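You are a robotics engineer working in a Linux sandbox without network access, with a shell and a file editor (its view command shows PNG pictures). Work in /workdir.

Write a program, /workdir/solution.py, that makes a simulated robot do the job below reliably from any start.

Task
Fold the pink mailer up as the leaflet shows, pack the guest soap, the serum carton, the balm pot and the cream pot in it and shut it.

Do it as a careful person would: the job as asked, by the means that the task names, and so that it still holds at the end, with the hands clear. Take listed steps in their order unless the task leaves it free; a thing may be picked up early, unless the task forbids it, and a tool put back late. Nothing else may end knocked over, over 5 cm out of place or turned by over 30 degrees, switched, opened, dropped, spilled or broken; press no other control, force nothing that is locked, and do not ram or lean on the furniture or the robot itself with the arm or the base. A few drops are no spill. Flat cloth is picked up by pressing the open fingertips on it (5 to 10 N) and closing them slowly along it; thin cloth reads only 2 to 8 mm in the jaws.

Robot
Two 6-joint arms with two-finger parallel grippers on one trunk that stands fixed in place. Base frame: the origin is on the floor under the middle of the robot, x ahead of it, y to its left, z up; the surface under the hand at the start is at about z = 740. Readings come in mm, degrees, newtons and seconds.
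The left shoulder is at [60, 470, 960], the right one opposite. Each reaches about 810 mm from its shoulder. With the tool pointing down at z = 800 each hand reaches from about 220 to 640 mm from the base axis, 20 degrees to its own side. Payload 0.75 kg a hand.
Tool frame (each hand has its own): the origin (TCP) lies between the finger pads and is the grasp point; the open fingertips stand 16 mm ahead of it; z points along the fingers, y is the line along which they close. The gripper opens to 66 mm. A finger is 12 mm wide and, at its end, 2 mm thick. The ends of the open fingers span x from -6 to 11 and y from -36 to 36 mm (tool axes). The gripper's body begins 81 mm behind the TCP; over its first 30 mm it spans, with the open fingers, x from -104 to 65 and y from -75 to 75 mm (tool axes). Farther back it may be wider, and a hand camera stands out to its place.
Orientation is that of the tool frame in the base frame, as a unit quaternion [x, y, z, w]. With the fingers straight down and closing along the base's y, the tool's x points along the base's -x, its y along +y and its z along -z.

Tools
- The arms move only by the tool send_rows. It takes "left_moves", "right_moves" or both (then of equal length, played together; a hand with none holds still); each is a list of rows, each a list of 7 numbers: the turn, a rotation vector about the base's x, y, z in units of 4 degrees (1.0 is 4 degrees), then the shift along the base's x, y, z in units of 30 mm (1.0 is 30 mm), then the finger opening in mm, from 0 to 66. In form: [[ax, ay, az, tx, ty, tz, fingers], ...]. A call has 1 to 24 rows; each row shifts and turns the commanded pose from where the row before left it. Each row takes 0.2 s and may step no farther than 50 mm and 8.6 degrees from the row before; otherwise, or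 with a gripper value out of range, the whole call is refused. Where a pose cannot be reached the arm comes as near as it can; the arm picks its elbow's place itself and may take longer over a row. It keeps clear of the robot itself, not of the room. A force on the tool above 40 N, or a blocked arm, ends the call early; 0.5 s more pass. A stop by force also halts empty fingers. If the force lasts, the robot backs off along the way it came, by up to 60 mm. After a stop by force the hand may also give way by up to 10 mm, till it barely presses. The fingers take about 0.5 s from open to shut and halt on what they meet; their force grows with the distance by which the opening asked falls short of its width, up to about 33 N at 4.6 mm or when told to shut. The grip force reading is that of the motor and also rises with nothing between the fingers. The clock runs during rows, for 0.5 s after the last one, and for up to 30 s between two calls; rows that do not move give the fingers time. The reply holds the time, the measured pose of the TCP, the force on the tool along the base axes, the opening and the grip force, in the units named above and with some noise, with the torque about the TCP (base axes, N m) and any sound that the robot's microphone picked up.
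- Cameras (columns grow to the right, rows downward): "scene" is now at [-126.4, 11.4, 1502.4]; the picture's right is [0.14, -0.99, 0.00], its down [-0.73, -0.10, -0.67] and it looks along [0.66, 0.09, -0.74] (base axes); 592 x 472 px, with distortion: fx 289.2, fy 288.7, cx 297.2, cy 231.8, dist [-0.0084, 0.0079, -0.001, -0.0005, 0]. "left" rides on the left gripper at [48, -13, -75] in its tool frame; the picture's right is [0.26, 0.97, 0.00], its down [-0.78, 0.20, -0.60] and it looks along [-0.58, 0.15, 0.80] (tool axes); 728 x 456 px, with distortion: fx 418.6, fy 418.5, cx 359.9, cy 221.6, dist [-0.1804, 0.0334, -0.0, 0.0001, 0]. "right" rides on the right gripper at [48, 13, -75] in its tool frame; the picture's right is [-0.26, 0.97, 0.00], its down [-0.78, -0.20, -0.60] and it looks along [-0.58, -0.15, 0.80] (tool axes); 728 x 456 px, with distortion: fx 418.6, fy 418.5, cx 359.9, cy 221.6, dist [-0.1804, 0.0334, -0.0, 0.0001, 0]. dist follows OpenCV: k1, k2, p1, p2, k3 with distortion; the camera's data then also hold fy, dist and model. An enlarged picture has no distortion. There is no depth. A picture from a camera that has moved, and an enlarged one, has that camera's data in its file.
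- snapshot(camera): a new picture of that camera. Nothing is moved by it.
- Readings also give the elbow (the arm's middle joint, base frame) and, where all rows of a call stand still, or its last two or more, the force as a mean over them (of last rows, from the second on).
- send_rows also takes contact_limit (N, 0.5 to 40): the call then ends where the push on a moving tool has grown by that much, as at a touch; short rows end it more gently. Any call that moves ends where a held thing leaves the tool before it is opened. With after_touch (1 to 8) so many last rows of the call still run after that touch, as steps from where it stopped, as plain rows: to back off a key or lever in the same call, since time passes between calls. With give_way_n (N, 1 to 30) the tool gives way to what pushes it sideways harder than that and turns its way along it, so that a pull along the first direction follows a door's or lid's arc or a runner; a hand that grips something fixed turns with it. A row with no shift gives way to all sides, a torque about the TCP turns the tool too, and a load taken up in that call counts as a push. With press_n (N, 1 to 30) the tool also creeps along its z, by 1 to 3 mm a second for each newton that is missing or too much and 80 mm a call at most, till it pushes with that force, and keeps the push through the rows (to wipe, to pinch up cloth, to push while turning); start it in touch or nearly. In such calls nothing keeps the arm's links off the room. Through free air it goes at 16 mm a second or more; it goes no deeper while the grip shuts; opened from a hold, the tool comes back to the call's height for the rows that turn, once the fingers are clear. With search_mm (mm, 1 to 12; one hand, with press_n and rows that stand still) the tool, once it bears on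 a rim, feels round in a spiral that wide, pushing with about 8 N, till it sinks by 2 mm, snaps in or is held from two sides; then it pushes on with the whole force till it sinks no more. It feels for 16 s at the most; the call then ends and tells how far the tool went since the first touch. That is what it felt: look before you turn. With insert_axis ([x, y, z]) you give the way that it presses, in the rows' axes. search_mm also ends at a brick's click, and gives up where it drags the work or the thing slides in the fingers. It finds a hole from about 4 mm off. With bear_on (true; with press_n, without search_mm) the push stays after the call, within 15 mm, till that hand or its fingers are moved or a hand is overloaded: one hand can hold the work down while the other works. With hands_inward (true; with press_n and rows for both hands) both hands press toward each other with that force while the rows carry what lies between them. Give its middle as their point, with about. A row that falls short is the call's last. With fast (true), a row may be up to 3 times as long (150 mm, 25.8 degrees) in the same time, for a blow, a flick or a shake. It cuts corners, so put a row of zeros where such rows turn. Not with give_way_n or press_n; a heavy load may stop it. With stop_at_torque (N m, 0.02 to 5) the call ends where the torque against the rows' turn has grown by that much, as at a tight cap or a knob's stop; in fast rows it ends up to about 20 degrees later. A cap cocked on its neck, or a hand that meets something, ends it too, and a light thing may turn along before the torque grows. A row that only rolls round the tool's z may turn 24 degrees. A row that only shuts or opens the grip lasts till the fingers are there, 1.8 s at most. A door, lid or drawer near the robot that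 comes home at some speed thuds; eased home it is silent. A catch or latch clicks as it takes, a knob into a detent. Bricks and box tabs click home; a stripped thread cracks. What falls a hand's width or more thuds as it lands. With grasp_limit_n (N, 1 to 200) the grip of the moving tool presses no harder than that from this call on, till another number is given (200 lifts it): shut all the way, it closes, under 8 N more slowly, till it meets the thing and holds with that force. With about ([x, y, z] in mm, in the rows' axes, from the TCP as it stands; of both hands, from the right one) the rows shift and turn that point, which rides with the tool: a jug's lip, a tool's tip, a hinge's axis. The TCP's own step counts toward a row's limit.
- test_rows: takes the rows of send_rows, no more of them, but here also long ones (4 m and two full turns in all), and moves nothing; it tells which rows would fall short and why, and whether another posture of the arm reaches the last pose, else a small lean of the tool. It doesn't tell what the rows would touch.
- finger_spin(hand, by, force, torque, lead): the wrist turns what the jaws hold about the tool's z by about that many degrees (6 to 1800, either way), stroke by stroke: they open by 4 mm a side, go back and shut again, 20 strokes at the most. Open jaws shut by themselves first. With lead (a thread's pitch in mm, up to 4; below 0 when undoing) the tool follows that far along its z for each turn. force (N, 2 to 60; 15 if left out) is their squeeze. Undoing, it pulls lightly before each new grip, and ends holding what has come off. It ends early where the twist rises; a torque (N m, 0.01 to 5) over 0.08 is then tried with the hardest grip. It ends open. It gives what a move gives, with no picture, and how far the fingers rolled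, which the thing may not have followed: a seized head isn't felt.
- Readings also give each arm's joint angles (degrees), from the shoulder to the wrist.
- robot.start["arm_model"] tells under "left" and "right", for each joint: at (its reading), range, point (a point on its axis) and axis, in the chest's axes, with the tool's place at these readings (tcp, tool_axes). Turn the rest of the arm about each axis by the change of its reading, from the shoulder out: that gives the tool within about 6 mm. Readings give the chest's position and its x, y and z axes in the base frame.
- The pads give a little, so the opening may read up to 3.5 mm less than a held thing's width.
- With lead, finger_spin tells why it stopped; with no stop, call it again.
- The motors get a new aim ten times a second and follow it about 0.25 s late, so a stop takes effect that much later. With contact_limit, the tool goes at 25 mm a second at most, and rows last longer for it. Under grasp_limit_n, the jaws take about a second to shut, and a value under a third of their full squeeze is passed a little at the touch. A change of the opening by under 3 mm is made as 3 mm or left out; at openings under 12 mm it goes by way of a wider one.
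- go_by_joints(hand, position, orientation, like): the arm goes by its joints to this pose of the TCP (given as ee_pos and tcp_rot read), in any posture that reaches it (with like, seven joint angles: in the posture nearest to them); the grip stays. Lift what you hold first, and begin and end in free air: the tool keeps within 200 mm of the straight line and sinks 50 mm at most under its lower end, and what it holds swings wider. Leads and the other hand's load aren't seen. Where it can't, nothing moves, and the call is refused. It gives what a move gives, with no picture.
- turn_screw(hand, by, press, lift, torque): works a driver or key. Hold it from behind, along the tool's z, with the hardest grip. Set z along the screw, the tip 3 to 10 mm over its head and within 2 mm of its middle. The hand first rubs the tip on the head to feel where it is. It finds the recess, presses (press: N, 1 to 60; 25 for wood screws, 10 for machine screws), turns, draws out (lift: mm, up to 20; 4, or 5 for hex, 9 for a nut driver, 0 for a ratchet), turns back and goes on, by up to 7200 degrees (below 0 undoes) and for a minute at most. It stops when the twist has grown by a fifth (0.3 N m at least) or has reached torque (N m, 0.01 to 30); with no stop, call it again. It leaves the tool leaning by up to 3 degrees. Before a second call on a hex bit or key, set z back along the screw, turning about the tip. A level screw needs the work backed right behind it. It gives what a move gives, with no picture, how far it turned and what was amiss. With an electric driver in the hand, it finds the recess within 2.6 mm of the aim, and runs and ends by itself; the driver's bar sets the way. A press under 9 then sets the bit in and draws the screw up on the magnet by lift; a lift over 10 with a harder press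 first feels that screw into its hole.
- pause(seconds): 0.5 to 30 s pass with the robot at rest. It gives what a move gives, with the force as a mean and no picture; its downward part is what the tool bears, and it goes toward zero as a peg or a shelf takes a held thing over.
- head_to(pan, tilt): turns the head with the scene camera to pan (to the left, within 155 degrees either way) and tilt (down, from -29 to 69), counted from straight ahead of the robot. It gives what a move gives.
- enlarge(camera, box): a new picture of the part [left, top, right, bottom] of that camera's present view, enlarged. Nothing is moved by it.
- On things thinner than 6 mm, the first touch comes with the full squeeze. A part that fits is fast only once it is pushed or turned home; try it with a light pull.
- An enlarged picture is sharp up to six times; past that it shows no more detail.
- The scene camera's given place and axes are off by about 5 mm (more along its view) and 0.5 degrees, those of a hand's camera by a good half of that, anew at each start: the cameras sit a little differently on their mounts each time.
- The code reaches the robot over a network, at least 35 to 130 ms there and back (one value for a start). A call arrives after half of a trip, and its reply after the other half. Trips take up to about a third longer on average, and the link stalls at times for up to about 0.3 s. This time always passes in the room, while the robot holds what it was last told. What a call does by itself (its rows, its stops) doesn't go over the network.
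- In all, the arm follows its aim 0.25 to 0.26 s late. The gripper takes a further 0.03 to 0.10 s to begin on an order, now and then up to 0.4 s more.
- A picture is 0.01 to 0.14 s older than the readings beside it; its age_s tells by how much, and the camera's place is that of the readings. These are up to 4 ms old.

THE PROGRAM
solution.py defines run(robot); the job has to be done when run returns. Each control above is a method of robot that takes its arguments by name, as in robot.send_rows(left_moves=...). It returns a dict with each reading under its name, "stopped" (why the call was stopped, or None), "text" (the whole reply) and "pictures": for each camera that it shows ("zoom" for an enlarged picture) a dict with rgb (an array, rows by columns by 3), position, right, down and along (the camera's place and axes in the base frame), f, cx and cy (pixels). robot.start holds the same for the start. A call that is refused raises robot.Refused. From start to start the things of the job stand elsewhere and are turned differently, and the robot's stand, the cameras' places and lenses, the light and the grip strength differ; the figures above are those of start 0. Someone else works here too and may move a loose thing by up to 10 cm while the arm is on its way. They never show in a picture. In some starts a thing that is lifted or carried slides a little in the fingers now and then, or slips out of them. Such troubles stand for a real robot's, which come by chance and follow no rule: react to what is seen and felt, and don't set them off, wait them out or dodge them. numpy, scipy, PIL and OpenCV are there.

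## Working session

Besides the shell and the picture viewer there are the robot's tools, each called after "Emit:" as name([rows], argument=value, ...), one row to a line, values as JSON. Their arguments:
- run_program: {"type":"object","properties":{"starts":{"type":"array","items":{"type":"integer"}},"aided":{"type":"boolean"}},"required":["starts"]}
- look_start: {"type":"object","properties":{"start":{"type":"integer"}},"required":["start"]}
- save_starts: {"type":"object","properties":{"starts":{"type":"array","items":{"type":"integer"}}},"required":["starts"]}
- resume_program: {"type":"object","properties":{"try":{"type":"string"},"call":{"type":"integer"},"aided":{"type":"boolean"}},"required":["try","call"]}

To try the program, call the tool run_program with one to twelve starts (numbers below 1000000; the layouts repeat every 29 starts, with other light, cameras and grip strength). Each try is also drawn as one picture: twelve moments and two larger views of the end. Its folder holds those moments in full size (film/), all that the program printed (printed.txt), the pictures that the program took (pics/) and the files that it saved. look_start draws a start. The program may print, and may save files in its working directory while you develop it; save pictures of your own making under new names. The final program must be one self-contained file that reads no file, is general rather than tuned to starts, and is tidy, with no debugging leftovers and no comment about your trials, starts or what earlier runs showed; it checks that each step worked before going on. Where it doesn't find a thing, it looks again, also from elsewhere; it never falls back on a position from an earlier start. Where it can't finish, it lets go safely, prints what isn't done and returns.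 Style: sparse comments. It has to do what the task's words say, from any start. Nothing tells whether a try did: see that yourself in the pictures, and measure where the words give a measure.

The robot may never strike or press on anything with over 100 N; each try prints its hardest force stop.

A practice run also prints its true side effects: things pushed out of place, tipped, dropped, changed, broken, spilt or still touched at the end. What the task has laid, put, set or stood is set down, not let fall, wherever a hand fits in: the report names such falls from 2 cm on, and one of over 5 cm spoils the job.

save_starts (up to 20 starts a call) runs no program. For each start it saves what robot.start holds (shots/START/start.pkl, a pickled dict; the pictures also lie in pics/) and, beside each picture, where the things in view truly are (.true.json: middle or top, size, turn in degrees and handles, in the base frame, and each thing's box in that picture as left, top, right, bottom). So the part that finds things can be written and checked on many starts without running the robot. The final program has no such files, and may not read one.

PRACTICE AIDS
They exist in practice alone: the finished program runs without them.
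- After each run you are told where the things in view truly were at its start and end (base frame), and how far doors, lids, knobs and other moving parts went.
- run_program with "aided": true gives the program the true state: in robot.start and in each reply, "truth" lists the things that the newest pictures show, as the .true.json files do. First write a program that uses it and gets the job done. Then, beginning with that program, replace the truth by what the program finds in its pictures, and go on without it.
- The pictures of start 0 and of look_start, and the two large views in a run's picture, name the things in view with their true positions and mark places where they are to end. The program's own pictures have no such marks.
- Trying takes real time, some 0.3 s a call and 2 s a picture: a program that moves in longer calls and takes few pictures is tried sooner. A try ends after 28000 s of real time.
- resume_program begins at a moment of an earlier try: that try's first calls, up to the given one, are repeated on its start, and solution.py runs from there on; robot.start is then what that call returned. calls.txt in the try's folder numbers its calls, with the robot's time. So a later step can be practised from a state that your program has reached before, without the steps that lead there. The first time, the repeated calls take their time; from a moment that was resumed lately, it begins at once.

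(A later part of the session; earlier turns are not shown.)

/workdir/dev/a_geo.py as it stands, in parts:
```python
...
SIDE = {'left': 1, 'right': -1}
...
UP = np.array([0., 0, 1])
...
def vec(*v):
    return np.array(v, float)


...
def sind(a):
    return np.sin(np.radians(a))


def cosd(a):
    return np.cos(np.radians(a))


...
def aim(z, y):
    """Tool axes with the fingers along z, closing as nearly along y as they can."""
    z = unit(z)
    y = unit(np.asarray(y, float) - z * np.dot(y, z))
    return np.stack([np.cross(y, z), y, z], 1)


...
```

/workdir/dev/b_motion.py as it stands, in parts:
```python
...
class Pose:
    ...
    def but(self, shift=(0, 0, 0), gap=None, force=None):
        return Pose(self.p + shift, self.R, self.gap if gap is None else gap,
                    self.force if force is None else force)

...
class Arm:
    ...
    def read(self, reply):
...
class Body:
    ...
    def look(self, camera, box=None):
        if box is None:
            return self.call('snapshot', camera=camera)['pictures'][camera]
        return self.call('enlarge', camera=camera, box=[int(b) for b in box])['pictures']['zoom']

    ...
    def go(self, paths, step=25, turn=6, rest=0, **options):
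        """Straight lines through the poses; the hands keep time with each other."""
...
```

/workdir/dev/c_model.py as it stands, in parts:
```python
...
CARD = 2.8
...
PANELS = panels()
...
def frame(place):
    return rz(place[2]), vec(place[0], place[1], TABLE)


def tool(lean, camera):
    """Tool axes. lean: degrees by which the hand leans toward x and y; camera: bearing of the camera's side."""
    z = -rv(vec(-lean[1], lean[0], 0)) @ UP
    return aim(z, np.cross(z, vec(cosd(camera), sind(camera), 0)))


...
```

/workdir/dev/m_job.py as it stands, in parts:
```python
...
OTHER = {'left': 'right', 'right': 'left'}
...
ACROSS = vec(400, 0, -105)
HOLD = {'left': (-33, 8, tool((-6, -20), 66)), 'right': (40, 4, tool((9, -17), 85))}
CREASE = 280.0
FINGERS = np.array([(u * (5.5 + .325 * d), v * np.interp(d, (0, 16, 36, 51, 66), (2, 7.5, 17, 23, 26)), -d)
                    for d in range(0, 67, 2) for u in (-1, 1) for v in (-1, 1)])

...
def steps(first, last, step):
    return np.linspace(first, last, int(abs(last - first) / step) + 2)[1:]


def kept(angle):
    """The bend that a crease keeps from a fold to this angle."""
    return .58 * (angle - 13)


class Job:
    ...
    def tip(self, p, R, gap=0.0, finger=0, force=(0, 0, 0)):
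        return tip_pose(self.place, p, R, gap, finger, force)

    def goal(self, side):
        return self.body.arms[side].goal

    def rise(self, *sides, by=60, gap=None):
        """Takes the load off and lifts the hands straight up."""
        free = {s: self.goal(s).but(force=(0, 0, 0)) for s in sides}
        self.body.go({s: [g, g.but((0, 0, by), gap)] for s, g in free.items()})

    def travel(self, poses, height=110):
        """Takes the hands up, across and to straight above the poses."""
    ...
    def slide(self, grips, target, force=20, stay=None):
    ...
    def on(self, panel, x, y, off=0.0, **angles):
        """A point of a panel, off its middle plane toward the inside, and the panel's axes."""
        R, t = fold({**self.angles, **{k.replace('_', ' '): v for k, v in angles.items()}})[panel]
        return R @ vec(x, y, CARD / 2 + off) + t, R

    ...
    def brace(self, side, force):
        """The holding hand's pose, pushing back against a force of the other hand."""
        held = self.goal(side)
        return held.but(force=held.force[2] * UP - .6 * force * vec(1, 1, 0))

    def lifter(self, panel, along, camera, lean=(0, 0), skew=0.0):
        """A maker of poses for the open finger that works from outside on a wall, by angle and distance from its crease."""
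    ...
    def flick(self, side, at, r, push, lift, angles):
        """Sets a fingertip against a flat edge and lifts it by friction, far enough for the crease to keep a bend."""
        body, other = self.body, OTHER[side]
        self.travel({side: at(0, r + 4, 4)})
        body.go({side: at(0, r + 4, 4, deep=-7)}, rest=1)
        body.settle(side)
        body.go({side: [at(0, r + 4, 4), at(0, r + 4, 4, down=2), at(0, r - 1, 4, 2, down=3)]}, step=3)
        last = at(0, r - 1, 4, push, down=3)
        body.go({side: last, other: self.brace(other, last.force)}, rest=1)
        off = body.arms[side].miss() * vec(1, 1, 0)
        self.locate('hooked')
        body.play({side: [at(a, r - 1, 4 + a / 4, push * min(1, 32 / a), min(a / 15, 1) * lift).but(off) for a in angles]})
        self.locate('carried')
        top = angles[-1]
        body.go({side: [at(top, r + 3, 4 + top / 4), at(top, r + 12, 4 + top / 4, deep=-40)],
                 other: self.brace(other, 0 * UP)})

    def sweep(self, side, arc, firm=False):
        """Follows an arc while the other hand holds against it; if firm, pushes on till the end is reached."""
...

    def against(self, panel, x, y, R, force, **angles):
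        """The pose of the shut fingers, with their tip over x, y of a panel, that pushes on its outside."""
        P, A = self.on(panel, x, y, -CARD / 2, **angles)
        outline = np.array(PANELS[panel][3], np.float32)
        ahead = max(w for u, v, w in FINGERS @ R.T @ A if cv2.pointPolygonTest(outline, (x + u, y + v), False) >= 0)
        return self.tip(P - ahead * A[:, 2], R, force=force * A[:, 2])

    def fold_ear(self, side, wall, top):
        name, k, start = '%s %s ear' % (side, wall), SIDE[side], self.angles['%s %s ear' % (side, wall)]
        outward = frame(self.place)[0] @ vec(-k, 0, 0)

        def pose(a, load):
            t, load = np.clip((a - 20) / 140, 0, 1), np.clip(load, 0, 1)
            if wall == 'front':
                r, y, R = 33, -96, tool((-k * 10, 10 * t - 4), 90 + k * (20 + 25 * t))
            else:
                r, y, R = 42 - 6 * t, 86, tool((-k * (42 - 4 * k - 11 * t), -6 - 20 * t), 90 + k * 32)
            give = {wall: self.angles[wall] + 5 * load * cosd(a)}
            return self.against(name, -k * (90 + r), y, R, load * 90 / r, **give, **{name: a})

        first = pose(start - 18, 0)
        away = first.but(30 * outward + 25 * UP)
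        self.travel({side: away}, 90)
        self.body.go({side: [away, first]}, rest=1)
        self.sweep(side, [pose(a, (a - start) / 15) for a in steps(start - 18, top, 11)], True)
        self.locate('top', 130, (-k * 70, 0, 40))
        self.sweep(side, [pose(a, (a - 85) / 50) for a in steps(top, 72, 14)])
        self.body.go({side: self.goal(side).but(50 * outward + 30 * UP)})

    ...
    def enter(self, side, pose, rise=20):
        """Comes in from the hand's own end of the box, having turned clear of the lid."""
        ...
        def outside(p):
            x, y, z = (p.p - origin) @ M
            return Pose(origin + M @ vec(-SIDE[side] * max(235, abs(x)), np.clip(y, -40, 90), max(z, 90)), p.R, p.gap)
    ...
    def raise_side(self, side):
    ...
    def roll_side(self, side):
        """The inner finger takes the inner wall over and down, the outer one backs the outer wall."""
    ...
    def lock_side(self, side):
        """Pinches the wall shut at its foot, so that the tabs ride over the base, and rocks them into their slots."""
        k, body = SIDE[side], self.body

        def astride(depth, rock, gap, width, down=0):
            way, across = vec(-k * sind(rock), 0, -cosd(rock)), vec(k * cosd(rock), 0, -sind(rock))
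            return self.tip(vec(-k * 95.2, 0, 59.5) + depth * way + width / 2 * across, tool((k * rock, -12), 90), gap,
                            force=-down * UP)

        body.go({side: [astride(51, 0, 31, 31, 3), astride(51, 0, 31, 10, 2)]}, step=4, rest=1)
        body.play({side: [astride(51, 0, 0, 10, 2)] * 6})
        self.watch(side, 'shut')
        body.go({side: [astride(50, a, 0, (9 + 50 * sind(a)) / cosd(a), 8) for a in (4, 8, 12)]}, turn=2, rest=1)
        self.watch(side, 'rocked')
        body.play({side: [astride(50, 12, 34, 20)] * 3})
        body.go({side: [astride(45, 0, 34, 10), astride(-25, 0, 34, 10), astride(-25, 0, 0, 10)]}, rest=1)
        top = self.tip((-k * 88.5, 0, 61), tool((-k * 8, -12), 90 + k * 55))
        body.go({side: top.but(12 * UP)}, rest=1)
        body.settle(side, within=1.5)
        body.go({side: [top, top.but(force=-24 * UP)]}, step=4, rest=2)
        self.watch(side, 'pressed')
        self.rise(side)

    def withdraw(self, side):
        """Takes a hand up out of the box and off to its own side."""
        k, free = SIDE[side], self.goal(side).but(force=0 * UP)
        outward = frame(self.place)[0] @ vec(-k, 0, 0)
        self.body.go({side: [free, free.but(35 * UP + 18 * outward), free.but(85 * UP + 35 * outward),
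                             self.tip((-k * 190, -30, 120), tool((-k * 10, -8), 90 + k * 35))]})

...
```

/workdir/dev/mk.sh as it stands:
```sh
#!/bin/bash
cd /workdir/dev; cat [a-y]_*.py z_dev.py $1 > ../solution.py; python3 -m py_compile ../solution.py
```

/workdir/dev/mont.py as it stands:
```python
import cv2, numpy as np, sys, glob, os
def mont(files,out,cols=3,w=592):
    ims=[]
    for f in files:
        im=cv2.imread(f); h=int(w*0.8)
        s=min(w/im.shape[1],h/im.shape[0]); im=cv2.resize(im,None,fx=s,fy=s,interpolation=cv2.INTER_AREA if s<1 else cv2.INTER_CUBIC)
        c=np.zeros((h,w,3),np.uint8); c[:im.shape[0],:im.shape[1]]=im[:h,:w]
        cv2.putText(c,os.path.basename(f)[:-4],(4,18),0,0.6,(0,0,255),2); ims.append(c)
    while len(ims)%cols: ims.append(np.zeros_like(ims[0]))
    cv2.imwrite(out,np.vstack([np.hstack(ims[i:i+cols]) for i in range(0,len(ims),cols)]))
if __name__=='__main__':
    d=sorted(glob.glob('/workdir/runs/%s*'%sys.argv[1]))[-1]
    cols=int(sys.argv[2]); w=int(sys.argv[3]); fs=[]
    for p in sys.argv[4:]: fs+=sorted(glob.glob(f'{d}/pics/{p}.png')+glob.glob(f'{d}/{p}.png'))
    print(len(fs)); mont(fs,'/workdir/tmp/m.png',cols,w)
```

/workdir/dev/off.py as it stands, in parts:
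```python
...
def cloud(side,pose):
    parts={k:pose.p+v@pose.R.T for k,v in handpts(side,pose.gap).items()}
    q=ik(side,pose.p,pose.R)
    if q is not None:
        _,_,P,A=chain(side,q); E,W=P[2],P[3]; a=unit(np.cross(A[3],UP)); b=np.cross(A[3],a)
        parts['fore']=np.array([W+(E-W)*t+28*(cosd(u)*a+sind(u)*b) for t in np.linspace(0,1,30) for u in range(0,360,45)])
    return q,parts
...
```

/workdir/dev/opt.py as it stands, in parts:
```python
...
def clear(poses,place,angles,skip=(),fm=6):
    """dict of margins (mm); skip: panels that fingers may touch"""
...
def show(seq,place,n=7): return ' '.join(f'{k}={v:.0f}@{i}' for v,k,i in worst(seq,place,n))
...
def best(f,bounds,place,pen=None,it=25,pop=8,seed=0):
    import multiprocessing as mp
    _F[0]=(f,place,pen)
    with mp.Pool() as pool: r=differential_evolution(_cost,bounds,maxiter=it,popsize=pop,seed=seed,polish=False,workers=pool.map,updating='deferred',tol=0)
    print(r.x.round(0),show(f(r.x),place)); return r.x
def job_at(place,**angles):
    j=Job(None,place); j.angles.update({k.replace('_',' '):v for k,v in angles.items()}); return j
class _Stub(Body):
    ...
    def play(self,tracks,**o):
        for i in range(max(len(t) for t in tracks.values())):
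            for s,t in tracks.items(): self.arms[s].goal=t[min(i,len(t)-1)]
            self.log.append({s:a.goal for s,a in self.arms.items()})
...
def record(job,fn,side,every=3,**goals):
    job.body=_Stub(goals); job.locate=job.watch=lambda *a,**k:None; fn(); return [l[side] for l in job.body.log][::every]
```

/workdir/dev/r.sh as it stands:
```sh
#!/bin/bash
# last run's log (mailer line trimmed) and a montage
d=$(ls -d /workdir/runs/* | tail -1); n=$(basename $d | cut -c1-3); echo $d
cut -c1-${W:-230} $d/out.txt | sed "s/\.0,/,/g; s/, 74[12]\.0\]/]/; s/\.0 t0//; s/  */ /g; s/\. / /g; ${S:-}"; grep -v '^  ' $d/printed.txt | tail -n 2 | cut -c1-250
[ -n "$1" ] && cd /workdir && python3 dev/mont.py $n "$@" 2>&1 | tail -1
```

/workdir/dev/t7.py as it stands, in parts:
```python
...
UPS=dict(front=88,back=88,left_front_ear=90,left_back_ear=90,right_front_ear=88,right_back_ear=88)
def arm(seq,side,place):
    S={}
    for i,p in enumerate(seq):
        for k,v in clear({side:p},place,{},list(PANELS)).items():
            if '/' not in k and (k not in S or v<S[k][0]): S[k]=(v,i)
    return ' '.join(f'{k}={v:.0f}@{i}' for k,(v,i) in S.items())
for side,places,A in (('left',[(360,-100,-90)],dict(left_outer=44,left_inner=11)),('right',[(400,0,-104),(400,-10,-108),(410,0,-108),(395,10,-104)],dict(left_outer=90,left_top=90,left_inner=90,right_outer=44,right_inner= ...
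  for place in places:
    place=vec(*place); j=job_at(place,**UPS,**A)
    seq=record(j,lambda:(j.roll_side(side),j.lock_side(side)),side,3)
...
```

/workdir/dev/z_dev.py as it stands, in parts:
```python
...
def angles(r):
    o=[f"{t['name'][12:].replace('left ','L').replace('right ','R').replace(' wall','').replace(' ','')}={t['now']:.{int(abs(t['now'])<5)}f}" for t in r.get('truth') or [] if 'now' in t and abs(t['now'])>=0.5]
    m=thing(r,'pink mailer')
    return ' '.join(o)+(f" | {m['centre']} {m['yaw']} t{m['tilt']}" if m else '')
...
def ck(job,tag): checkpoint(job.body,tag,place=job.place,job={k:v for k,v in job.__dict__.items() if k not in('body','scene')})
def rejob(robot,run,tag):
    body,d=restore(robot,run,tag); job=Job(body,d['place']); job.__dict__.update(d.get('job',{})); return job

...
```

```bash
cd /workdir/dev; W=250 ./r.sh 6 300 'v/*'
```

```text
/workdir/runs/058_start24
272 l Rfrontear=80 Rbackear=85 front=87 back=82 Rwalltop=0.6 Linner=13 Lwalltop=2.7 Rlidwing=1.3 | [355, -106] -91 l: miss[-1.6 1.8 -0.4] F[-0 1 -1.] g50 r: miss[ 5.8 -4.3 -0.1] F[ 1 -3 23.] g0
 left outer=44?
281 rolled Lwalltop=82 Linner=65 Louter=88 Lfrontear=89 Lbackear=89 front=86 back=83 | [355, -110] -90 l: miss[ 2.6 -3.1 3.1] F[-4 -2 1.] g28 r: miss[ 0.5 -0.4 -1.9] F[-1 1 0.] g0
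 left outer=88.2 left top=82.3 left inner=64.9
284 shut Louter=90 Linner=110 Lfrontear=90 Lwalltop=70 Lbackear=90 front=86 back=83 Rlidwing=1.3 | [358, -109] -91 l: miss[-1.3 -1.1 -2.9] F[3 1 0.] g8 r: miss[ 0.5 -0.4 -1.9] F[-1 2 -1.] g0
 left outer=90.0 left top=69.6 left inner=110.4
286 rocked Louter=90 Linner=101 Lfrontear=90 Lwalltop=79 Lbackear=90 front=86 back=83 Rlidwing=1.3 | [360, -109, 746.0] -91.0 t3 l: miss[3.9 0.4 4.8] F[-4 -1 9.] g10 r: miss[ 0.6 -0.4 -1.9] F[-1 1 -0.] g0
 left outer=90.5 left top=79.0 left inner=101.4
290 >> heard: click, click
291 pressed Lwalltop=92 Linner=88 Louter=90 Lfrontear=90 Lbackear=90 front=88 back=88 | [361, -109, 745.0] -92.0 t2 l: miss[-0.8 -0.7 -1.8] F[ 2 1 22.] g0 r: miss[ 0.6 -0.4 -1.9] F[-2 2 -1.] g0
 left outer=89.5 left top=92.2 left inner=88.3
293 ld Lwalltop=91 Linner=88 Louter=90 Lfrontear=90 Lbackear=90 tuckflap=1.0 Rlidwing=1.2 | [362, -108] -92 l: miss[ 1.3 1.5 -1.6] F[ 0 -0 -1.] g0 r: miss[ 0.6 -0.4 -1.9] F[-2 2 -0.] g0
 
== checkpoint leftdone call 293
303 slid Linner=88 Louter=90 Lbackear=90 Lfrontear=90 Lwalltop=91 back=89 Rlidwing=1.2 front=88 Rfrontear=80 Rbackear=85 | [402, -8] -107 l: miss[-8.5 4.4 -0.7] F[-5 -2 16.] g0 r: miss[ 1.7 0.8 -2.9] F[ 1 -0 -2.] g0
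 
== checkpoint across call 303
312 hooked Rwalltop=0.6 Linner=88 Louter=90 Lbackear=90 Lfrontear=90 Lwalltop=91 back=89 front=88 | [402, -8] -107 l: miss[-8.1 4.4 -0.6] F[-11 -0 15.] g0 r: miss[-0.7 -3.3 -0.2] F[15 -1 0.] g64
314 carried Rinner=27 Linner=88 Louter=90 Rwalltop=13 Lbackear=90 Lfrontear=90 Lwalltop=91 back=89 front=88 Router=11 | [400, -8] -107 l: miss[-1.9 1.9 -0.3] F[-9 -1 18.] g0 r: miss[-2.2 -1.3 -1.4] F[ 0 1 -1.] g62
316 rf Linner=88 Louter=90 Lbackear=90 Lfrontear=90 Lwalltop=91 back=89 front=88 Rlidwing=1.2 Rinner=10 | [398, -9] -107 l: miss[ 0.7 -1.4 -0.8] F[ 4 3 15.] g0 r: miss[-0.8 0.7 -0.6] F[-1 1 -0.] g62
 right inner=10.3 right top=13.0? right outer=10.9?
325 pass1 Linner=88 Louter=90 Lbackear=90 Lfrontear=90 Lwalltop=91 back=89 front=88 Rlidwing=1.2 tuckflap=1.0 | [398, -9] -107 l: miss[ 0.7 -1.1 -0.7] F[-2 -1 16.] g0 r: miss[-2.4 -3.8 1.5] F[ 3 -2 0.] g50
 right outer=10.9? right top=13.0? right inner=10.3?
333 rr Linner=88 Louter=90 Lbackear=90 Lfrontear=90 Lwalltop=91 back=89 front=88 Rlidwing=1.2 | [398, -9] -107 l: miss[ 0.8 -1.3 -0.9] F[ 2 3 18.] g0 r: miss[ 2.7 1.2 -0.1] F[ 1 -1 -1.] g50
 right inner=10.3? right top=13.0? right outer=10.9? right front ear=80.1? right back ear=84.9?
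== checkpoint rraised call 340
Traceback (most recent call last):
<run_path>.Failed: the right arm cannot reach [ 325. -246.  765.]
12
```

```bash
cd /workdir/dev; python3 - <<'E'
s=open('m_job.py').read()
s=s.replace("top.but(force=-24 * UP)]}, step=4, rest=2)","top.but(force=frame(self.place)[0] @ vec(k * 2, 0, -24))]}, step=4, rest=2)")
s=s.replace("        self.locate('carried')\n","")
open('m_job.py','w').write(s)
E
cat > e23.py <<'E'
def run(robot):
    job=rejob(robot,'058','across'); body=job.body; A=job.angles
    job.flick('right',job.lifter('right inner',0,90),56.2,12,3,(2,4,8,12,17,23,30,38,46,54)); A['right inner']=11; look(job,'rf','right inner')
    job.raise_side('right'); A['right outer']=44; look(job,'rr','right outer'); ck(job,'rraised')
    job.roll_side('right'); job.lock_side('right'); look(job,'end'); ck(job,'sides')
    job.withdraw('right')
    job.slide({'left':HOLD['left']},vec(345,-30,job.place[2])); look(job,'slid'); job.withdraw('left'); look(job,'free'); ck(job,'boxed')
E
./mk.sh e23.py
```

```text
(no output)
```

Emit:
resume_program(try="058_start24", call=303, aided=true)

```text
start 24: the program ran to its end; ended at 576 s after 57 calls; force stops 0; side effects: none; picture: runs/059_start24/film.png
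truly, at the start (base frame, mm): pink mailer middle [257.0, -28.0, 741.0], turned -62.0 degrees; guest soap middle [352.0, 307.0, 758.0], turned 2.0 degrees; pink mailer inside top [261.0, -26.0, 743.0], turned -62.0 degrees; serum carton middle [441.0, 403.0, 759.0], turned -7.0 degrees; balm pot middle [445.0, 307.0, 757.0], turned 8.0 degrees; cream pot middle [351.0, 403.0, 759.0], turned -14.0 degrees; pink mailer back wall middle [333.0, 13.0, 741.0], turned to -0.0 degrees (shut 90.0, open 0.0); pink mailer left back ear middle [277.0, 113.0, 741.0], turned to 0.0 degrees (shut 90.0, open 0.0); pink mailer left outer wall middle [199.0, 80.0, 741.0], turned to -0.0 degrees (shut 90.0, open 0.0); pink mailer lid middle [406.0, 53.0, 741.0], turned to -0.0 degrees (shut 90.0, open 0.0); pink mailer front wall middle [183.0, -69.0, 741.0], turned to 0.0 degrees (shut 90.0, open 0.0); pink mailer left lid wing middle [358.0, 144.0, 741.0], turned to 0.0 degrees (shut 90.0, open 0.0); pink mailer right back ear middle [386.0, -89.0, 741.0], turned to 0.0 degrees (shut 90.0, open 0.0); pink mailer right outer wall middle [316.0, -136.0, 741.0], turned to -0.0 degrees (shut 90.0, open 0.0); pink mailer right lid wing middle [456.0, -38.0, 741.0], turned to 0.0 degrees (shut 90.0, open 0.0); pink mailer right wall top middle [331.0, -164.0, 741.0], turned to 0.0 degrees (shut 90.0, open 0.0)
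truly, at the end (base frame, mm): pink mailer middle [335.0, -35.0, 741.0], turned -108.0 degrees; guest soap middle [352.0, 307.0, 758.0], turned 2.0 degrees; pink mailer inside top [339.0, -37.0, 743.0], turned -108.0 degrees; serum carton middle [441.0, 403.0, 759.0], turned -7.0 degrees; balm pot middle [445.0, 307.0, 757.0], turned 8.0 degrees; cream pot middle [351.0, 403.0, 759.0], turned -14.0 degrees; pink mailer right lid wing middle [358.0, -151.0, 855.0], turned to 1.2 degrees (shut 90.0, open 0.0); pink mailer right wall top middle [308.0, -121.0, 800.0], turned to 89.8 degrees (shut 90.0, open 0.0); pink mailer right outer wall middle [307.0, -124.0, 771.0], turned to 89.5 degrees (shut 90.0, open 0.0); pink mailer right inner wall middle [309.0, -118.0, 771.0], turned to 89.5 degrees (shut 90.0, open 0.0); pink mailer left lid wing middle [421.0, 46.0, 855.0], turned to 0.3 degrees (shut 90.0, open 0.0); pink mailer left wall top middle [363.0, 51.0, 799.0], turned to 91.1 degrees (shut 90.0, open 0.0); pink mailer right front ear middle [278.0, -111.0, 769.0], turned to 89.5 degrees (shut 90.0, open 0.0); pink mailer left outer wall middle [364.0, 54.0, 771.0], turned to 89.5 degrees (shut 90.0, open 0.0); pink mailer lid middle [390.0, -53.0, 854.0], turned to -0.1 degrees (shut 90.0, open 0.0); pink mailer left inner wall middle [361.0, 47.0, 771.0], turned to 88.2 degrees (shut 90.0, open 0.0)
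truly, parts that move: pink mailer back wall turns from 90 (shut) to 0 (open) degrees: -0 at the start, -0 to 89.8 on the way, 89.8 at the end; pink mailer left back ear turns from 90 (shut) to 0 (open) degrees: 0 at the start, 0 to 90.5 on the way, 89.5 at the end; pink mailer left outer wall turns from 90 (shut) to 0 (open) degrees: -0 at the start, -0 to 90.5 on the way, 89.5 at the end; pink mailer lid turns from 90 (shut) to 0 (open) degrees: -0 at the start, -0.2 to 1.2 on the way, -0.1 at the end; pink mailer front wall turns from 90 (shut) to 0 (open) degrees: 0 at the start, 0 to 89.4 on the way, 89.4 at the end; pink mailer left lid wing turns from 90 (shut) to 0 (open) degrees: 0 at the start, 0 to 0.3 on the way, 0.3 at the end; pink mailer right back ear turns from 90 (shut) to 0 (open) degrees: 0 at the start, 0 to 90 on the way, 89.5 at the end; pink mailer right outer wall turns from 90 (shut) to 0 (open) degrees: -0 at the start, -0.1 to 90.5 on the way, 89.5 at the end
```

```bash
cd /workdir/dev; S='s/Linner=88 Louter=90 Lbackear=90 Lfrontear=90 Lwalltop=91//' W=280 ./r.sh 5 320 'v/*'
```

```text
/workdir/runs/059_start24
310 hooked  back=89 front=88 | [402, -7] -107 l: miss[-7.7 3.6 -0.4] F[-9 2 12.] g0 r: miss[-1 -1.9 0.2] F[13 -0 -1.] g64
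313 rf  back=89 front=88 Rlidwing=1.2 Rinner=10 | [399, -8] -107 l: miss[-1 -1.1 -0.8] F[ 1 0 18.] g0 r: miss[ 0.5 0.3 -0.4] F[-3 1 -1.] g62
 right inner=10.1
318 pass1 Rinner=27  back=89 Rwalltop=16 front=88 | [399, -8] -107 l: miss[-1 -0.9 -0.7] F[-4 -3 17.] g0 r: miss[ 0.8 -0.3 -0.7] F[ 5 -1 0.] g50
 right outer=0.0? right top=16.4 right inner=26.7
324 rr Linner=88 Louter=90 Lbackear=90 Lwalltop=91 back=89 front=88 Rlidwing=1.2 Rinner=12 Rwalltop=4.4 | [399, -8] -107 l: miss[-1 -1.2 -0.9] F[ 3 3 18.] g0 r: miss[ 2.2 2.3 -0.3] F[-0 -0 -1.] g50
 right outer=44?
== checkpoint rraised call 327
333 rolled Rinner=50 Rwalltop=98 Router=89 Rfrontear=89 Rbackear=89 Rlidwing=1.2 front=88 back=89 | [399, -7] -107 l: miss[0.2 0.1 0.7] F[ 1 3 -1.] g0 r: miss[-0.9 -1.3 0.4] F[ 2 -1 4.] g28
 right outer=88.7 right top=98.3 right inner=50.3
336 shut Router=90 Rinner=108 Rfrontear=90 Rbackear=90 Rwalltop=72 front=88 back=89 Rlidwing=1.2 Lwalltop=91 | [401, -8] -107 l: miss[0.2 0.1 0.7] F[ 0 3 -0.] g0 r: miss[-0.3 1.2 0.8] F[-1 1 -0.] g8
 right outer=89.9 right top=72.3 right inner=107.9
337 >> heard: click, click
338 rocked Router=90 Rinner=98 Rfrontear=90 Rbackear=90 Rwalltop=82 front=88 back=89 Rlidwing=1.2 Lwalltop=91 | [403, -9, 745.0] -107.0 t2 l: miss[0.2 0.1 0.7] F[ 1 2 -1.] g0 r: miss[-3.8 1.9 6.6] F[ 5 -2 11.] g10
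 right outer=90.5 right top=82.5 right inner=98.0
346 pressed Rwalltop=91 Rinner=90 Router=90 Rfrontear=90 Rbackear=90 Rlidwing=1.2 front=89 back=89 | [403, -8] -106 l: miss[0.1 0.1 0.7] F[-0 2 -1.] g0 r: miss[-1.8 -0.1 -0.1] F[-0 2 26.] g0
 right outer=90.1 right top=90.9 right inner=89.6
348 end Rlidwing=1.2 Rwalltop=90 Rinner=90 Router=90 Rfrontear=90 Rbackear=90 tuckflap=1.0 Lwalltop=91 | [403, -8] -106 l: miss[0.1 0.1 0.7] F[1 3 0.] g0 r: miss[-0.5 -0.6 -0.8] F[-0 -0 -2.] g0
 
== checkpoint sides call 348
358 slid Rlidwing=1.2 Lwalltop=91 Linner=88 Louter=90 Lbackear=90 back=90 Rwalltop=90 front=89 | [335, -35] -108 l: miss[-2.1 -0.3 0.9] F[-0 -1 -1.] g0 r: miss[-2.4 0.2 0.6] F[-3 1 -1.] g0
 
360 free Rlidwing=1.2 Rwalltop=90 Rbackear=90 Router=90 Rinner=90 Lwalltop=91 Rfrontear=90 Louter=90 | [335, -35] -108 l: miss[-0.2 -1.1 -0.1] F[ 1 3 -0.] g0 r: miss[-2.4 0.1 0.6] F[-2 0 -0.] g0
 
== checkpoint boxed call 360
11
```

```bash
cd /workdir
ls runs/059*/v; python3 - <<'E'
import cv2,glob
im=cv2.imread(sorted(glob.glob('/workdir/runs/059*/v/360*'))[0]); print(im.shape)
E
```

```text
310_hooked.png
313_rf.png
318_pass1.png
324_rr.png
333_rolled.png
336_shut.png
338_rocked.png
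346_pressed.png
348_end.png
358_slid.png
360_free.png
(476, 592, 3)
```

View /workdir/runs/059_start24/v/360_free.png

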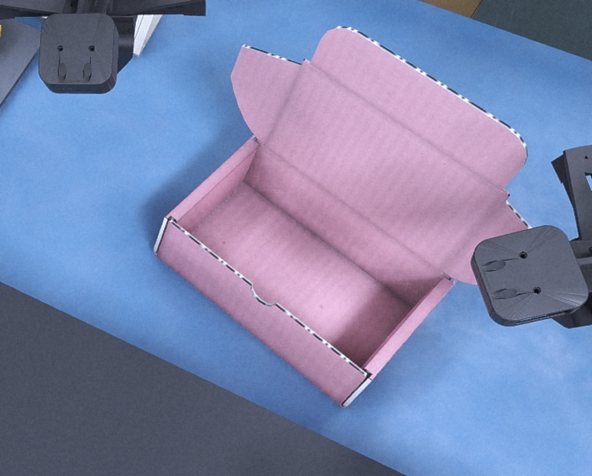

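```bash
cd /workdir/dev; cat d_vis.py e_cal.py
```

```text
# ---------------------------------------------------------------- seeing


BLANK_EDGES = [
    [(0, -103.3), (5.5, -104.8), (9.5, -108.8), (11, -114.3), (90, -114.3), (90.3, -112.2), (117.7, -110.5),
     (142.5, -96.6), (142.5, -63.8), (138.8, -60.1)],
    [(152.1, -53.9), (214.4, -50.6), (214.4, -41)], [(214.4, -18.5), (214.4, 18.5)],
    [(214.4, 41), (214.4, 50.6), (152.1, 53.9)],
    [(138.8, 60.1), (142.5, 63.8), (142.5, 96.6), (117.7, 110.5), (90.3, 112.2)],
    [(90.2, 119), (98.5, 122.9), (107, 129.5), (115, 138.4), (123, 149.7), (131, 163.5), (131, 200.1),
     (82.7, 217.2), (82.5, 223.9), (77.4, 224), (77.4, 254), (75.7, 262.3), (70.6, 269.7), (64, 274),
     (55.5, 275.8), (0, 275.8)],
    [(84.5, 17.7), (84.5, 41.7)], [(89.4, 41.7), (89.4, 17.7)],
    [(84.5, -41.7), (84.5, -17.7)], [(89.4, -17.7), (89.4, -41.7)]]


def blank_outline(step=4):
    points, normals = [], []
    for line in BLANK_EDGES:
        for a, b in zip(np.array(line, float), np.array(line[1:], float)):
            length = np.linalg.norm(b - a)
            if length < 6:
                continue
            n, d = int(max(1, (length - 3) // step)), (b - a) / length
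            for t in (np.arange(n) + .5) / n:
                p = a + d * (1.5 + t * (length - 3))
                for s in (1, -1):
                    points.append([s * p[0], p[1], CARD])
                    normals.append([s * d[1], -d[0], 0])
    return np.array(points), np.array(normals)


def sample(image, uv):
    u = uv.reshape(len(uv), -1, 2).astype(np.float32)
    got = cv2.remap(image, u[..., 0], u[..., 1], cv2.INTER_LINEAR, borderMode=cv2.BORDER_REPLICATE)
    return got.reshape(uv.shape[:-1] + image.shape[2:])


class View:
    """A picture with its lens and the pose of its camera."""

    def __init__(self, picture):
        self.rgb = np.asarray(picture['rgb'])
        self.size = vec(*self.rgb.shape[1::-1])
        self.focal = vec(picture['f'], picture.get('fy', picture['f']))
        self.centre = vec(picture['cx'], picture['cy'])
        self.dist = None if picture.get('dist') is None else np.array(picture['dist'], float)
        self.t = vec(*picture['position'])
        self.R = Rotation.from_matrix(np.stack([picture[k] for k in ('right', 'down', 'along')], 1)).as_matrix()
        self.given = (self.t, self.R)

    def project(self, P, t=None, R=None):
        V = (P - (self.t if t is None else t)) @ (self.R if R is None else R)
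        xy = V[..., :2] / np.maximum(V[..., 2:], 5)
        if self.dist is not None:
            k1, k2, p1, p2, k3 = self.dist
            x, y = xy[..., 0], xy[..., 1]
            r = np.minimum(x * x + y * y, 2.5)
            s = 1 + r * (k1 + r * (k2 + r * k3))
            xy = np.stack([x * s + 2 * p1 * x * y + p2 * (r + 2 * x * x),
                           y * s + p1 * (r + 2 * y * y) + 2 * p2 * x * y], -1)
        return self.centre + self.focal * xy

    def inside(self, uv, margin=4):
        return np.all((uv > margin) & (uv < self.size - 1 - margin), -1)

    def box(self, P, radius):
        """The part of the picture that shows a ball round P."""
        half = min(radius * self.focal[0] / ((P - self.t) @ self.R[:, 2]), self.size[1] / 2) * self.size / self.size[1]
        low = np.clip(self.project(P) - half, 0, self.size - 2 * half)
        return [*low, *(low + 2 * half)]


def pink_and_blue(rgb):
    r, g, b = np.moveaxis(cv2.GaussianBlur(rgb.astype(np.float32), (0, 0), .8), 2, 0)
    pink = (r - g > .045 * r) & (b - g > .015 * r) & (r > .82 * b) & (r > 90) & (g > .55 * r)
    blue = (b - r > .17 * b) & (g > r) & (b > g) & (b > 80)
    return pink, blue


def fit_blank(view, t, R):
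    """The camera's pose in the frame of the flat blank, from a guess of it."""
    P, N = blank_outline()
    slot = (np.abs(P[:, 0]) < 90) & (np.abs(P[:, 1]) < 45)
    pink, blue = pink_and_blue(view.rgb)
    kind = cv2.GaussianBlur(pink.astype(np.float32) - blue, (0, 0), 1)
    red = view.rgb[..., 0].astype(np.float32)

    def pixels(x, Q):
        return view.project(Q, t + x[3:], R @ rv(x[:3]))

    x = np.zeros(6)
    for reach in (70, 45, 25, 14, 8, 4, 3, 3):
        uv = pixels(x, P)
        n = (pixels(x, P + np.cross(UP, N) * .5) - uv)[:, ::-1] * [1, -1]
        n /= np.linalg.norm(n, axis=1)[:, None] + 1e-9
        n *= np.sign(((pixels(x, P + N * .5) - uv) * n).sum(1))[:, None]
        if reach > 4:
            s = np.arange(-reach - 4, reach + 5.)
            v = sample(kind, uv[:, None] + s[:, None] * n[:, None])
            g, s = v[:, :-8] - v[:, 8:], s[4:-4]
            g = (g > 1.3) * (g - .3 * np.abs(s) / reach)
            w = (g > 0) & (np.abs(s - s[g.argmax(1), None]) < 5)
            ok = (g.max(1) > 0) & ~slot
        else:
            s = np.arange(-reach, reach + .01, .25)
            v = sample(red, uv[:, None] + s[:, None] * n[:, None])
            g, s = v[:, :-4] - v[:, 4:], s[2:-2]
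            w = np.maximum(g - .6 * g.max(1)[:, None], 0) * (np.abs(s - s[g.argmax(1), None]) < 1.7)
            beyond = np.where(slot, sample(red, uv + 7 * n) > 70, sample(kind, uv + 7 * n) < -.3)
            ok = (g.max(1) > 6) & (sample(kind, uv - 3 * n) > .5) & beyond
        ok &= view.inside(uv)
        if ok.sum() < 30:
            return None
        edge = (uv + ((w * s).sum(1) / (w.sum(1) + 1e-6))[:, None] * n)[ok]
        prior = vec(.1, .1, .1, .03, .03, .03) * (reach if reach > 4 else .3)
        fit = least_squares(lambda y: np.r_[((pixels(y, P[ok]) - edge) * n[ok]).sum(1), y * prior], x,
                            loss='cauchy', f_scale=max(.4, reach / 6), max_nfev=12)
        x = fit.x
    good = (np.abs(fit.fun[:-6]) < .8).sum()
    if good < 70 or good < .7 * ok.sum():
        return None
    return t + x[3:], R @ rv(x[:3]), fit.jac.T @ fit.jac


def hand_camera(side, q, offset, mount, given):
    """True pose of a hand's camera from its given pose."""
    (p0, R0), (p1, R1) = fk(side, q), fk(side, q + offset)
    turn = R1 @ R0.T
    return p1 + turn @ (given[0] - p0) + R1 @ mount[:3], turn @ given[1] @ rv(mount[3:])


def fit_arms(shots, guess):
    """Joint offsets and camera mounts of both arms and the blank's x, y and yaw, from views of the blank."""
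    spread = np.tile(vec(1.5, .3, .4, 3, 1.5, 3, 3, 3, 3, .3, .3, .3), 2)
    first = {'left': 0, 'right': 12}

    def misfit(x):
        origin, M = vec(x[24], x[25], TABLE), rz(x[26])
        out = [x[:24] / spread]
        for side, q, given, (t, R, weight) in shots:
            k = first[side]
            tc, Rc = hand_camera(side, q, x[k:k + 6], x[k + 6:k + 12], given)
            out.append(weight @ np.r_[logr(R.T @ M.T @ Rc), (tc - origin) @ M - t])
        return np.concatenate(out)

    floor = np.diag(vec(.06, .06, .06, .35, .35, .35) ** 2)
    shots = [(s, q, g, (t, R, np.linalg.cholesky(np.linalg.inv(.25 * np.linalg.inv(info) + floor)).T))
             for s, q, g, (t, R, info) in shots]
    fit = least_squares(misfit, np.r_[np.zeros(24), guess], loss='soft_l1', f_scale=2)
    return {s: fit.x[k:k + 12] for s, k in first.items()}, fit.x[24:], np.sqrt(np.mean(fit.fun[24:] ** 2))


HAND_POINTS = np.array([[0, 35, 16], [0, -35, 16], [-110, 22, -90], [-110, -22, -90], [-85, 0, -135], [66, 13, -85],
                        [66, -13, -85], [20, 75, -75], [-20, 75, -75], [20, -75, -75], [-20, -75, -75],
                        [0, 30, -200], [0, -30, -200]], float)
PARK = {s: Pose(vec(330, 450 * k, 1060), DOWN, 66) for s, k in SIDE.items()}


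def survey_poses(side, place):
    """Varied postures whose camera shows the blank."""
    M, origin, k = rz(place[2]), vec(place[0], place[1], TABLE), SIDE[side]
    eye, sight = vec(49, -13 * k, -75), unit([-.45, .13 * k, .9])
    rng, found = np.random.default_rng(0), []
    for _ in range(6000):
        R = rz(rng.uniform(-180, 180)) @ ry(rng.uniform(0, 55)) @ rz(rng.uniform(-180, 180)) @ DOWN
        if (R @ sight)[2] > -.7:
            continue
        p = origin + M @ vec(0, 35, 0) - R @ (sight * rng.uniform(280, 350) + eye)
        q, B = ik(side, p, R), p + HAND_POINTS @ R.T
        if q is None or slack(q) < 12 or q[4] < 25 or abs(q[3]) > 70 or abs(q[5]) > 130 or B[:, 2].min() < 860:
            continue
        if np.any((B[:, 0] < 220) & (B[:, 2] < 900)) or np.any((B[:, 0] > 430) & (B[:, 1] > 20) & (B[:, 2] < 1050)):
            continue
        found.append((q, Pose(p, R, 66)))
        if len(found) == 150:
            break
    Q = np.array([q for q, _ in found]) * vec(1, 1, 1, 1.5, 1.5, .7)
    chosen = [int(np.linalg.norm(Q - Q.mean(0), axis=1).argmin())]
    while len(chosen) < min(6, len(found)):
        chosen.append(int(np.linalg.norm(Q[:, None] - Q[chosen], axis=2).min(1).argmax()))
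    return [found[i][1] for i in sorted(chosen, key=lambda i: Q[i, 5] * k)]


def calibrate(body, place):
    shots = []
    for side, arm in body.arms.items():
        for pose in survey_poses(side, place):
            body.swing({side: pose})
            view = View(body.look(side))
            M, origin = rz(place[2]), vec(place[0], place[1], TABLE)
            fit = fit_blank(view, (view.t - origin) @ M, M.T @ view.R)
            if fit is not None:
                shots.append((side, arm.q.copy(), view.given, fit))
        body.swing({side: PARK[side]})
    errors, place, rms = fit_arms(shots, place)
    for side, arm in body.arms.items():
        arm.offset, arm.mount = errors[side][:6], errors[side][6:]
        arm.goal = Pose(*fk(side, arm.target + arm.offset), 66)
    note('cal', len(shots), rms, errors, place)
    return place
```

```bash
cd /workdir/dev; python3 - <<'E'
s=open('m_job.py').read()
old=s[s.index("    def against(self, panel"):s.index("    def fold_ear(self")]
new='''    def against(self, panel, x, y, R, force, gap=0.0, finger=0, **angles):
        """The pose of a finger (0: both, shut), with its tip over x, y of a panel, that pushes on its outside."""
        P, A = self.on(panel, x, y, -CARD / 2, **angles)
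        outline = np.array(PANELS[panel][3], np.float32)
        hull = FINGERS.copy()
        hull[hull[:, 1] * finger < 0, 1] = 0
        ahead = max(w for u, v, w in hull @ R.T @ A if cv2.pointPolygonTest(outline, (x + u, y + v), False) >= 0)
        return self.tip(P - ahead * A[:, 2], R, gap, finger, force * A[:, 2])

'''
s=s.replace(old,new)
s+='''
    def fold_wing(self, side):
        """The front finger takes the wing round; pinched flat on the lid, it then stays square to it."""
        name, k, body = side + ' wing', SIDE[side], self.body
        M = frame(self.place)[0]
        R = tool((-k * 45, 0), 90 + k * 90)
        front, lid = -np.sign(R[1, 1]), self.on('lid', 0, 168)[0][1]

        def pose(a, load):
            ahead = 37 * sind(a) + 2 - 12 * max(0, cosd(a)) ** 2
            gap = np.clip(ahead + np.interp(a, (110, 150), (24, 3)), 0, 64)
            return self.against(name, -k * 119, 168, R, np.clip(load, 0, 1) * 4, gap, front, **{name: a})

        start = self.angles[name]
        first = pose(start - 20, 0)
        self.enter(side, first)
        self.sweep(side, [pose(a, (a - start) / 15) for a in steps(start - 20, 150, 10)])
        self.watch(side, 'round')
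        flat = self.tip((-k * 48, lid - 1.5, 112), R, self.goal(side).gap)
        body.go({side: flat}, step=4)
        body.play({side: [flat.but(gap=0)] * 8})
        self.watch(side, 'flat')
        self.sweep(side, [pose(a, (a - 100) / 50) for a in steps(160, 70, 12)])
        body.go({side: self.goal(side).but(M @ vec(-k * 70, 0, 20))})

    def crease_tuck(self, top):
        """Takes the tuck by its upper edge and turns it forward."""
        body = self.body

        def pose(a, r, gap):
            P, A = self.on('tuck', -10, 223.9 + r, tuck=a)
            return self.tip(P, aim(-A[:, 1], A[:, 2] * TUCK_WAY), gap)

        start = self.angles['tuck']
        self.travel({'left': pose(start, 85, 40)}, 250)
        body.go({'left': [pose(start, 85, 40), pose(start, 28, 40)]}, rest=1)
        body.play({'left': [pose(start, 28, 0)] * 5})
        self.watch('left', 'held')
        body.play({'left': [pose(a, 28, 0) for a in steps(start, top, 4)]})
        self.watch('left', 'turned')
        body.play({'left': [pose(a, 28, np.interp(a, (top - 15, top), (30, 12))) for a in steps(top, kept(top) + 8, 5)]})
        body.go({'left': pose(kept(top) + 8, 85, 30)})

    def close_lid(self):
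        """The lower finger steers the tuck in behind the front wall, the upper one then presses the lid down."""
        body = self.body

        def pose(lid, tuck, load, gap=30):
            R = tool((0, -np.interp(lid, (0, 60), (55, 45))), 90 - 90 * LID_WAY)
            p = self.against('tuck', -20, 223.9 + 36, R, 0, gap, np.sign(-R[2, 1]), lid=lid, tuck=tuck)
            along = self.on('lid', 0, 0, lid=lid)[1][:, 1]
            return p.but(force=frame(self.place)[0] @ (-7 * np.clip(load, 0, 1) * along))

        lid, tuck = self.angles['lid'], self.angles['tuck']
        first = pose(lid, tuck - 20, 0)
        body.go({'left': [first.but(25 * UP), first]}, rest=1)
        self.sweep('left', [pose(lid, a, (a - tuck) / 12) for a in steps(tuck - 20, 114, 7)])
        self.watch('left', 'steered')
        self.sweep('left', [pose(a, 114, 1) for a in steps(lid, 45, 5)])
        self.watch('left', 'half')
        self.sweep('left', [pose(a, 114, 1, np.interp(a, (45, 68), (30, 40))) for a in steps(45, 68, 4)])
        self.watch('left', 'in')
'''
s=s.replace("CREASE = 280.0\n","CREASE = 280.0\nTUCK_WAY = LID_WAY = 1\n")
open('m_job.py','w').write(s)
s=open('opt.py').read()
s+='''
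def arm(seq,side,place):
    S={}
    for i,p in enumerate(seq):
        for k,v in clear({side:p},place,{},list(PANELS)).items():
            if '/' not in k and (k not in S or v<S[k][0]): S[k]=(v,i)
    return ' '.join(f'{k}={v:.0f}@{i}' for k,(v,i) in S.items())
BOX=dict(front=89,back=89,**{s+'_'+n:90 for s in SIDE for n in('front_ear','back_ear','outer','top','inner')})
'''
open('opt.py','w').write(s)
E
cat > t9.py <<'E'
from opt import *
import opt
for place in [(345,-30,-106),(360,-30,-95),(370,-40,-90)]:
    place=vec(*place); print(place)
    for side in SIDE:
        j=job_at(place,**BOX); seq=record(j,lambda:j.fold_wing(side),side,1)[-50:]
        print('  wing',arm(seq,side,place),'maxx',max(cloud(side,p)[1]['rail'][:,0].max() for p in seq).round())
    for w in(1,-1):
        opt.TUCK_WAY=opt.LID_WAY=w; Job.crease_tuck.__globals__.update(TUCK_WAY=w,LID_WAY=w)
        j=job_at(place,**BOX,left_wing=95,right_wing=95); seq=record(j,lambda:j.crease_tuck(80),'left',1)
        print('  tuck',w,arm(seq,'left',place),'cam',(frame(place)[0].T@seq[0].R[:,0]).round())
        j.angles['tuck']=40; seq=record(j,lambda:j.close_lid(),'left',1,left=seq[-1])[5:]
        print('  lid',w,arm(seq,'left',place),'cam',(frame(place)[0].T@seq[-1].R[:,0]).round())
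E
OMP_NUM_THREADS=1 python3 t9.py
```

```text
[ 345.  -30. -106.]
  wing lW=56@6 lslack=26@6 lq5=65@25 lplate=143@25 ltable=131@29 maxx 586.0
  wing rW=145@0 rslack=37@0 rq5=28@25 rplate=68@49 rtable=131@29 maxx 461.0
  tuck 1 lW=-43@0 lplate=47@30 ltable=118@30 lslack=-4@23 lq5=57@35 cam [1. 0. 0.]
  lid 1 lW=63@0 lslack=-4@4 lq5=51@32 lplate=15@32 ltable=91@32 cam [1. 0. 0.]
  tuck -1 lW=-43@0 lplate=47@30 ltable=118@30 lslack=19@13 lq5=57@35 cam [-1. -0.  0.]
  lid -1 lW=63@0 lslack=35@32 lq5=51@32 lplate=15@32 ltable=91@32 cam [-1.  0.  0.]
[360. -30. -95.]
  wing lW=83@29 lslack=33@29 lq5=53@25 lplate=139@25 ltable=131@29 maxx 551.0
  wing rW=132@29 rslack=37@0 rq5=43@25 rplate=118@49 rtable=131@29 maxx 512.0
  tuck 1 lW=-42@0 lplate=48@30 ltable=118@30 lslack=-4@36 lq5=70@35 cam [1. 0. 0.]
  lid 1 lW=51@0 lslack=-4@2 lq5=63@32 lplate=22@32 ltable=91@32 cam [1. 0. 0.]
  tuck -1 lW=-42@0 lplate=48@30 ltable=118@30 lslack=14@13 lq5=70@35 cam [-1. -0.  0.]
  lid -1 lW=51@0 lslack=30@32 lq5=63@32 lplate=22@32 ltable=91@32 cam [-1.  0.  0.]
[370. -40. -90.]
  wing lW=85@29 lslack=33@29 lq5=47@25 lplate=140@24 ltable=131@29 maxx 537.0
  wing rW=117@6 rslack=37@0 rq5=51@25 rplate=140@24 rtable=131@29 maxx 537.0
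  tuck 1 lW=-48@0 lplate=50@30 ltable=118@30 lslack=-5@36 lq5=77@35 cam [1. 0. 0.]
  lid 1 lW=37@0 lslack=-5@3 lq5=70@32 lplate=30@32 ltable=91@32 cam [1. 0. 0.]
  tuck -1 lW=-48@0 lplate=50@30 ltable=118@30 lslack=17@15 lq5=77@35 cam [-1.  0.  0.]
  lid -1 lW=37@0 lslack=26@32 lq5=70@32 lplate=30@32 ltable=91@32 cam [-1.  0.  0.]
```

```bash
cd /workdir/dev; python3 - <<'E'
s=open('m_job.py').read()
s=s[:s.index("    def crease_tuck(self, top):")]
s=s.replace("TUCK_WAY = LID_WAY = 1\n","")
s+='''    def crease_tuck(self, top):
        """Takes the tuck by its corner and turns it forward."""
        body = self.body

        def pose(a, gap, back=0):
            P, A = self.on('tuck', -42, 250, tuck=a)
            way = sind(38) * A[:, 0] - cosd(38) * A[:, 1]
            return self.tip(P - back * way, aim(way, -A[:, 2]), gap)

        start = self.angles['tuck']
        self.enter('left', pose(start, 44, 60))
        body.go({'left': pose(start, 44)}, rest=1)
        body.play({'left': [pose(start, 0)] * 6})
        self.watch('left', 'held')
        body.play({'left': [pose(a, 0) for a in steps(start, top, 4)]})
        self.watch('left', 'turned')
        body.play({'left': [pose(a, 30) for a in steps(top, kept(top), 6)]})
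        body.go({'left': pose(kept(top), 30, 60)})

    def close_lid(self):
        """The lower finger steers the tuck in behind the front wall, the upper one then presses the lid down."""
        body, M = self.body, frame(self.place)[0]

        def steering(lid, tuck, load):
            R = tool((0, -np.interp(lid, (0, 50), (55, 45))), 180)
            p = self.against('tuck', 0, 260, R, 0, np.interp(lid, (55, 68), (50, 43)), np.sign(-R[2, 1]), lid=lid, tuck=tuck)
            return p.but(force=-7 * np.clip(load, 0, 1) * M @ self.on('lid', 0, 0, lid=lid)[1][:, 1])

        def pressing(lid, tilt, gap, force):
            R = tool((0, -tilt), 180)
            P, A = self.on('lid', 0, 197, -CARD / 2, lid=lid)
            return self.tip(P, R, gap, np.sign(R[2, 1]), force * A[:, 2])

        lid, tuck = self.angles['lid'], self.angles['tuck']
        first = steering(lid, tuck - 20, 0)
        body.go({'left': [first.but(M @ vec(0, -30, 25)), first]}, rest=1)
        self.sweep('left', [steering(lid, a, (a - tuck) / 12) for a in steps(tuck - 20, 114, 7)])
        self.watch('left', 'steered')
        self.sweep('left', [steering(a, 114, 1) for a in steps(lid, 50, 5)])
        self.watch('left', 'half')
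        self.sweep('left', [steering(a, 114, 1) for a in steps(50, 68, 4)])
        self.watch('left', 'in')
        body.go({'left': [pressing(70, 45, 40, 4), pressing(72, 25, 62, 5)], 'right': self.brace('right', 0 * UP)}, turn=4)
        self.watch('left', 'over')
        body.go({'left': [pressing(80, 22, 62, 8), pressing(90, 18, 62, 10), pressing(90, 18, 62, 22)]}, step=4, rest=2)
        self.watch('left', 'down')
        self.rise('left')
'''
open('m_job.py','w').write(s)
E
cat > t9.py <<'E'
from opt import *
place=vec(355,-30,-100)
W=dict(left_wing=95,right_wing=95)
j=job_at(place,**BOX,**W); s1=record(j,lambda:j.crease_tuck(80),'left',1)
print('tuck',len(s1),arm(s1,'left',place),show([({'left':p},j.angles,['tuck']) for p in s1[-42:]],place))
j.angles['tuck']=40; s2=record(j,lambda:j.close_lid(),'left',1,left=s1[-1])
print('lid',len(s2),arm(s2,'left',place),show([({'left':p},{**j.angles,'lid':70,'tuck':114},['tuck','lid','left wing','right wing']) for p in s2[-34:]],place))
def f(x):
    h=j.tip((89,x[0],61),tool((x[1],x[2]),x[3]))
    return [({'left':p,'right':h},{**j.angles,'lid':l,'tuck':t},['l:'+n for n in PANELS]+['right '+n for n in('top','outer','inner','front ear','back ear')]) for p,l,t in zip(s1[-14:-13]+s2[20:50:6],(0,15,30,45,60,90),(80,114,114,114,114,90))]
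import opt
best(f,[(-10,10),(10,45),(-15,15),(0,360)],place,it=12,pop=6)
for side in SIDE:
    j=job_at(place,**BOX,**({'right_wing':95} if side=='left' else {})); seq=record(j,lambda:j.fold_wing(side),side,1)[-50:]
    o=OTHER[side]; x,y,R=HOLD[o]; h=j.tip((x,y,CARD),R)
    print('wing',arm(seq,side,place),show([({side:p,o:h},j.angles,[side+' wing','base']) for p in seq],place))
E
OMP_NUM_THREADS=1 python3 t9.py
```

```text
tuck 52 lW=49@13 lslack=-3@45 lq5=6@32 lplate=51@41 ltable=111@41 lslack=-3@35 lq5=6@22 l.f-/left wing=12@32 l.f-/lid=22@21 l.f+/lid=22@24 l.f+/left wing=32@3 l.rail/tuck=47@19
lid 69 lW=41@8 lslack=28@55 lq5=16@0 lplate=13@46 ltable=86@44 l.f-/front=7@11 lplate=13@11 lslack=28@20 l.rail/lid=36@20 l.rail/tuck=40@20 l.d405/right wing=41@20 l.cube/left wing=48@20
[  6.  45. -10. 282.] lslack=6@0 r.f+/right wing=10@5 r.f+/lid=12@5 lplate=14@5 r.rail/tuck=21@2 r.rail/lid=21@2 hands=27@2
wing lW=70@6 lslack=30@6 lq5=59@25 lplate=142@25 ltable=131@29 r.cube/right wing=-1@0 l.f+/lid=5@30 l.f+/tuck=7@30 l.cube/left wing=10@29 r.rail/right top=11@0 r.rail/right outer=12@0 r.f+/right inner=13@0
wing rW=140@0 rslack=37@0 rq5=37@25 rplate=96@49 rtable=131@29 r.f-/lid=5@30 r.f-/tuck=7@30 r.cube/right wing=10@29 l.f+/front=13@0 l.cube/lid=15@0 r.d405/tuck=16@29 l.f-/left inner=17@0
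```

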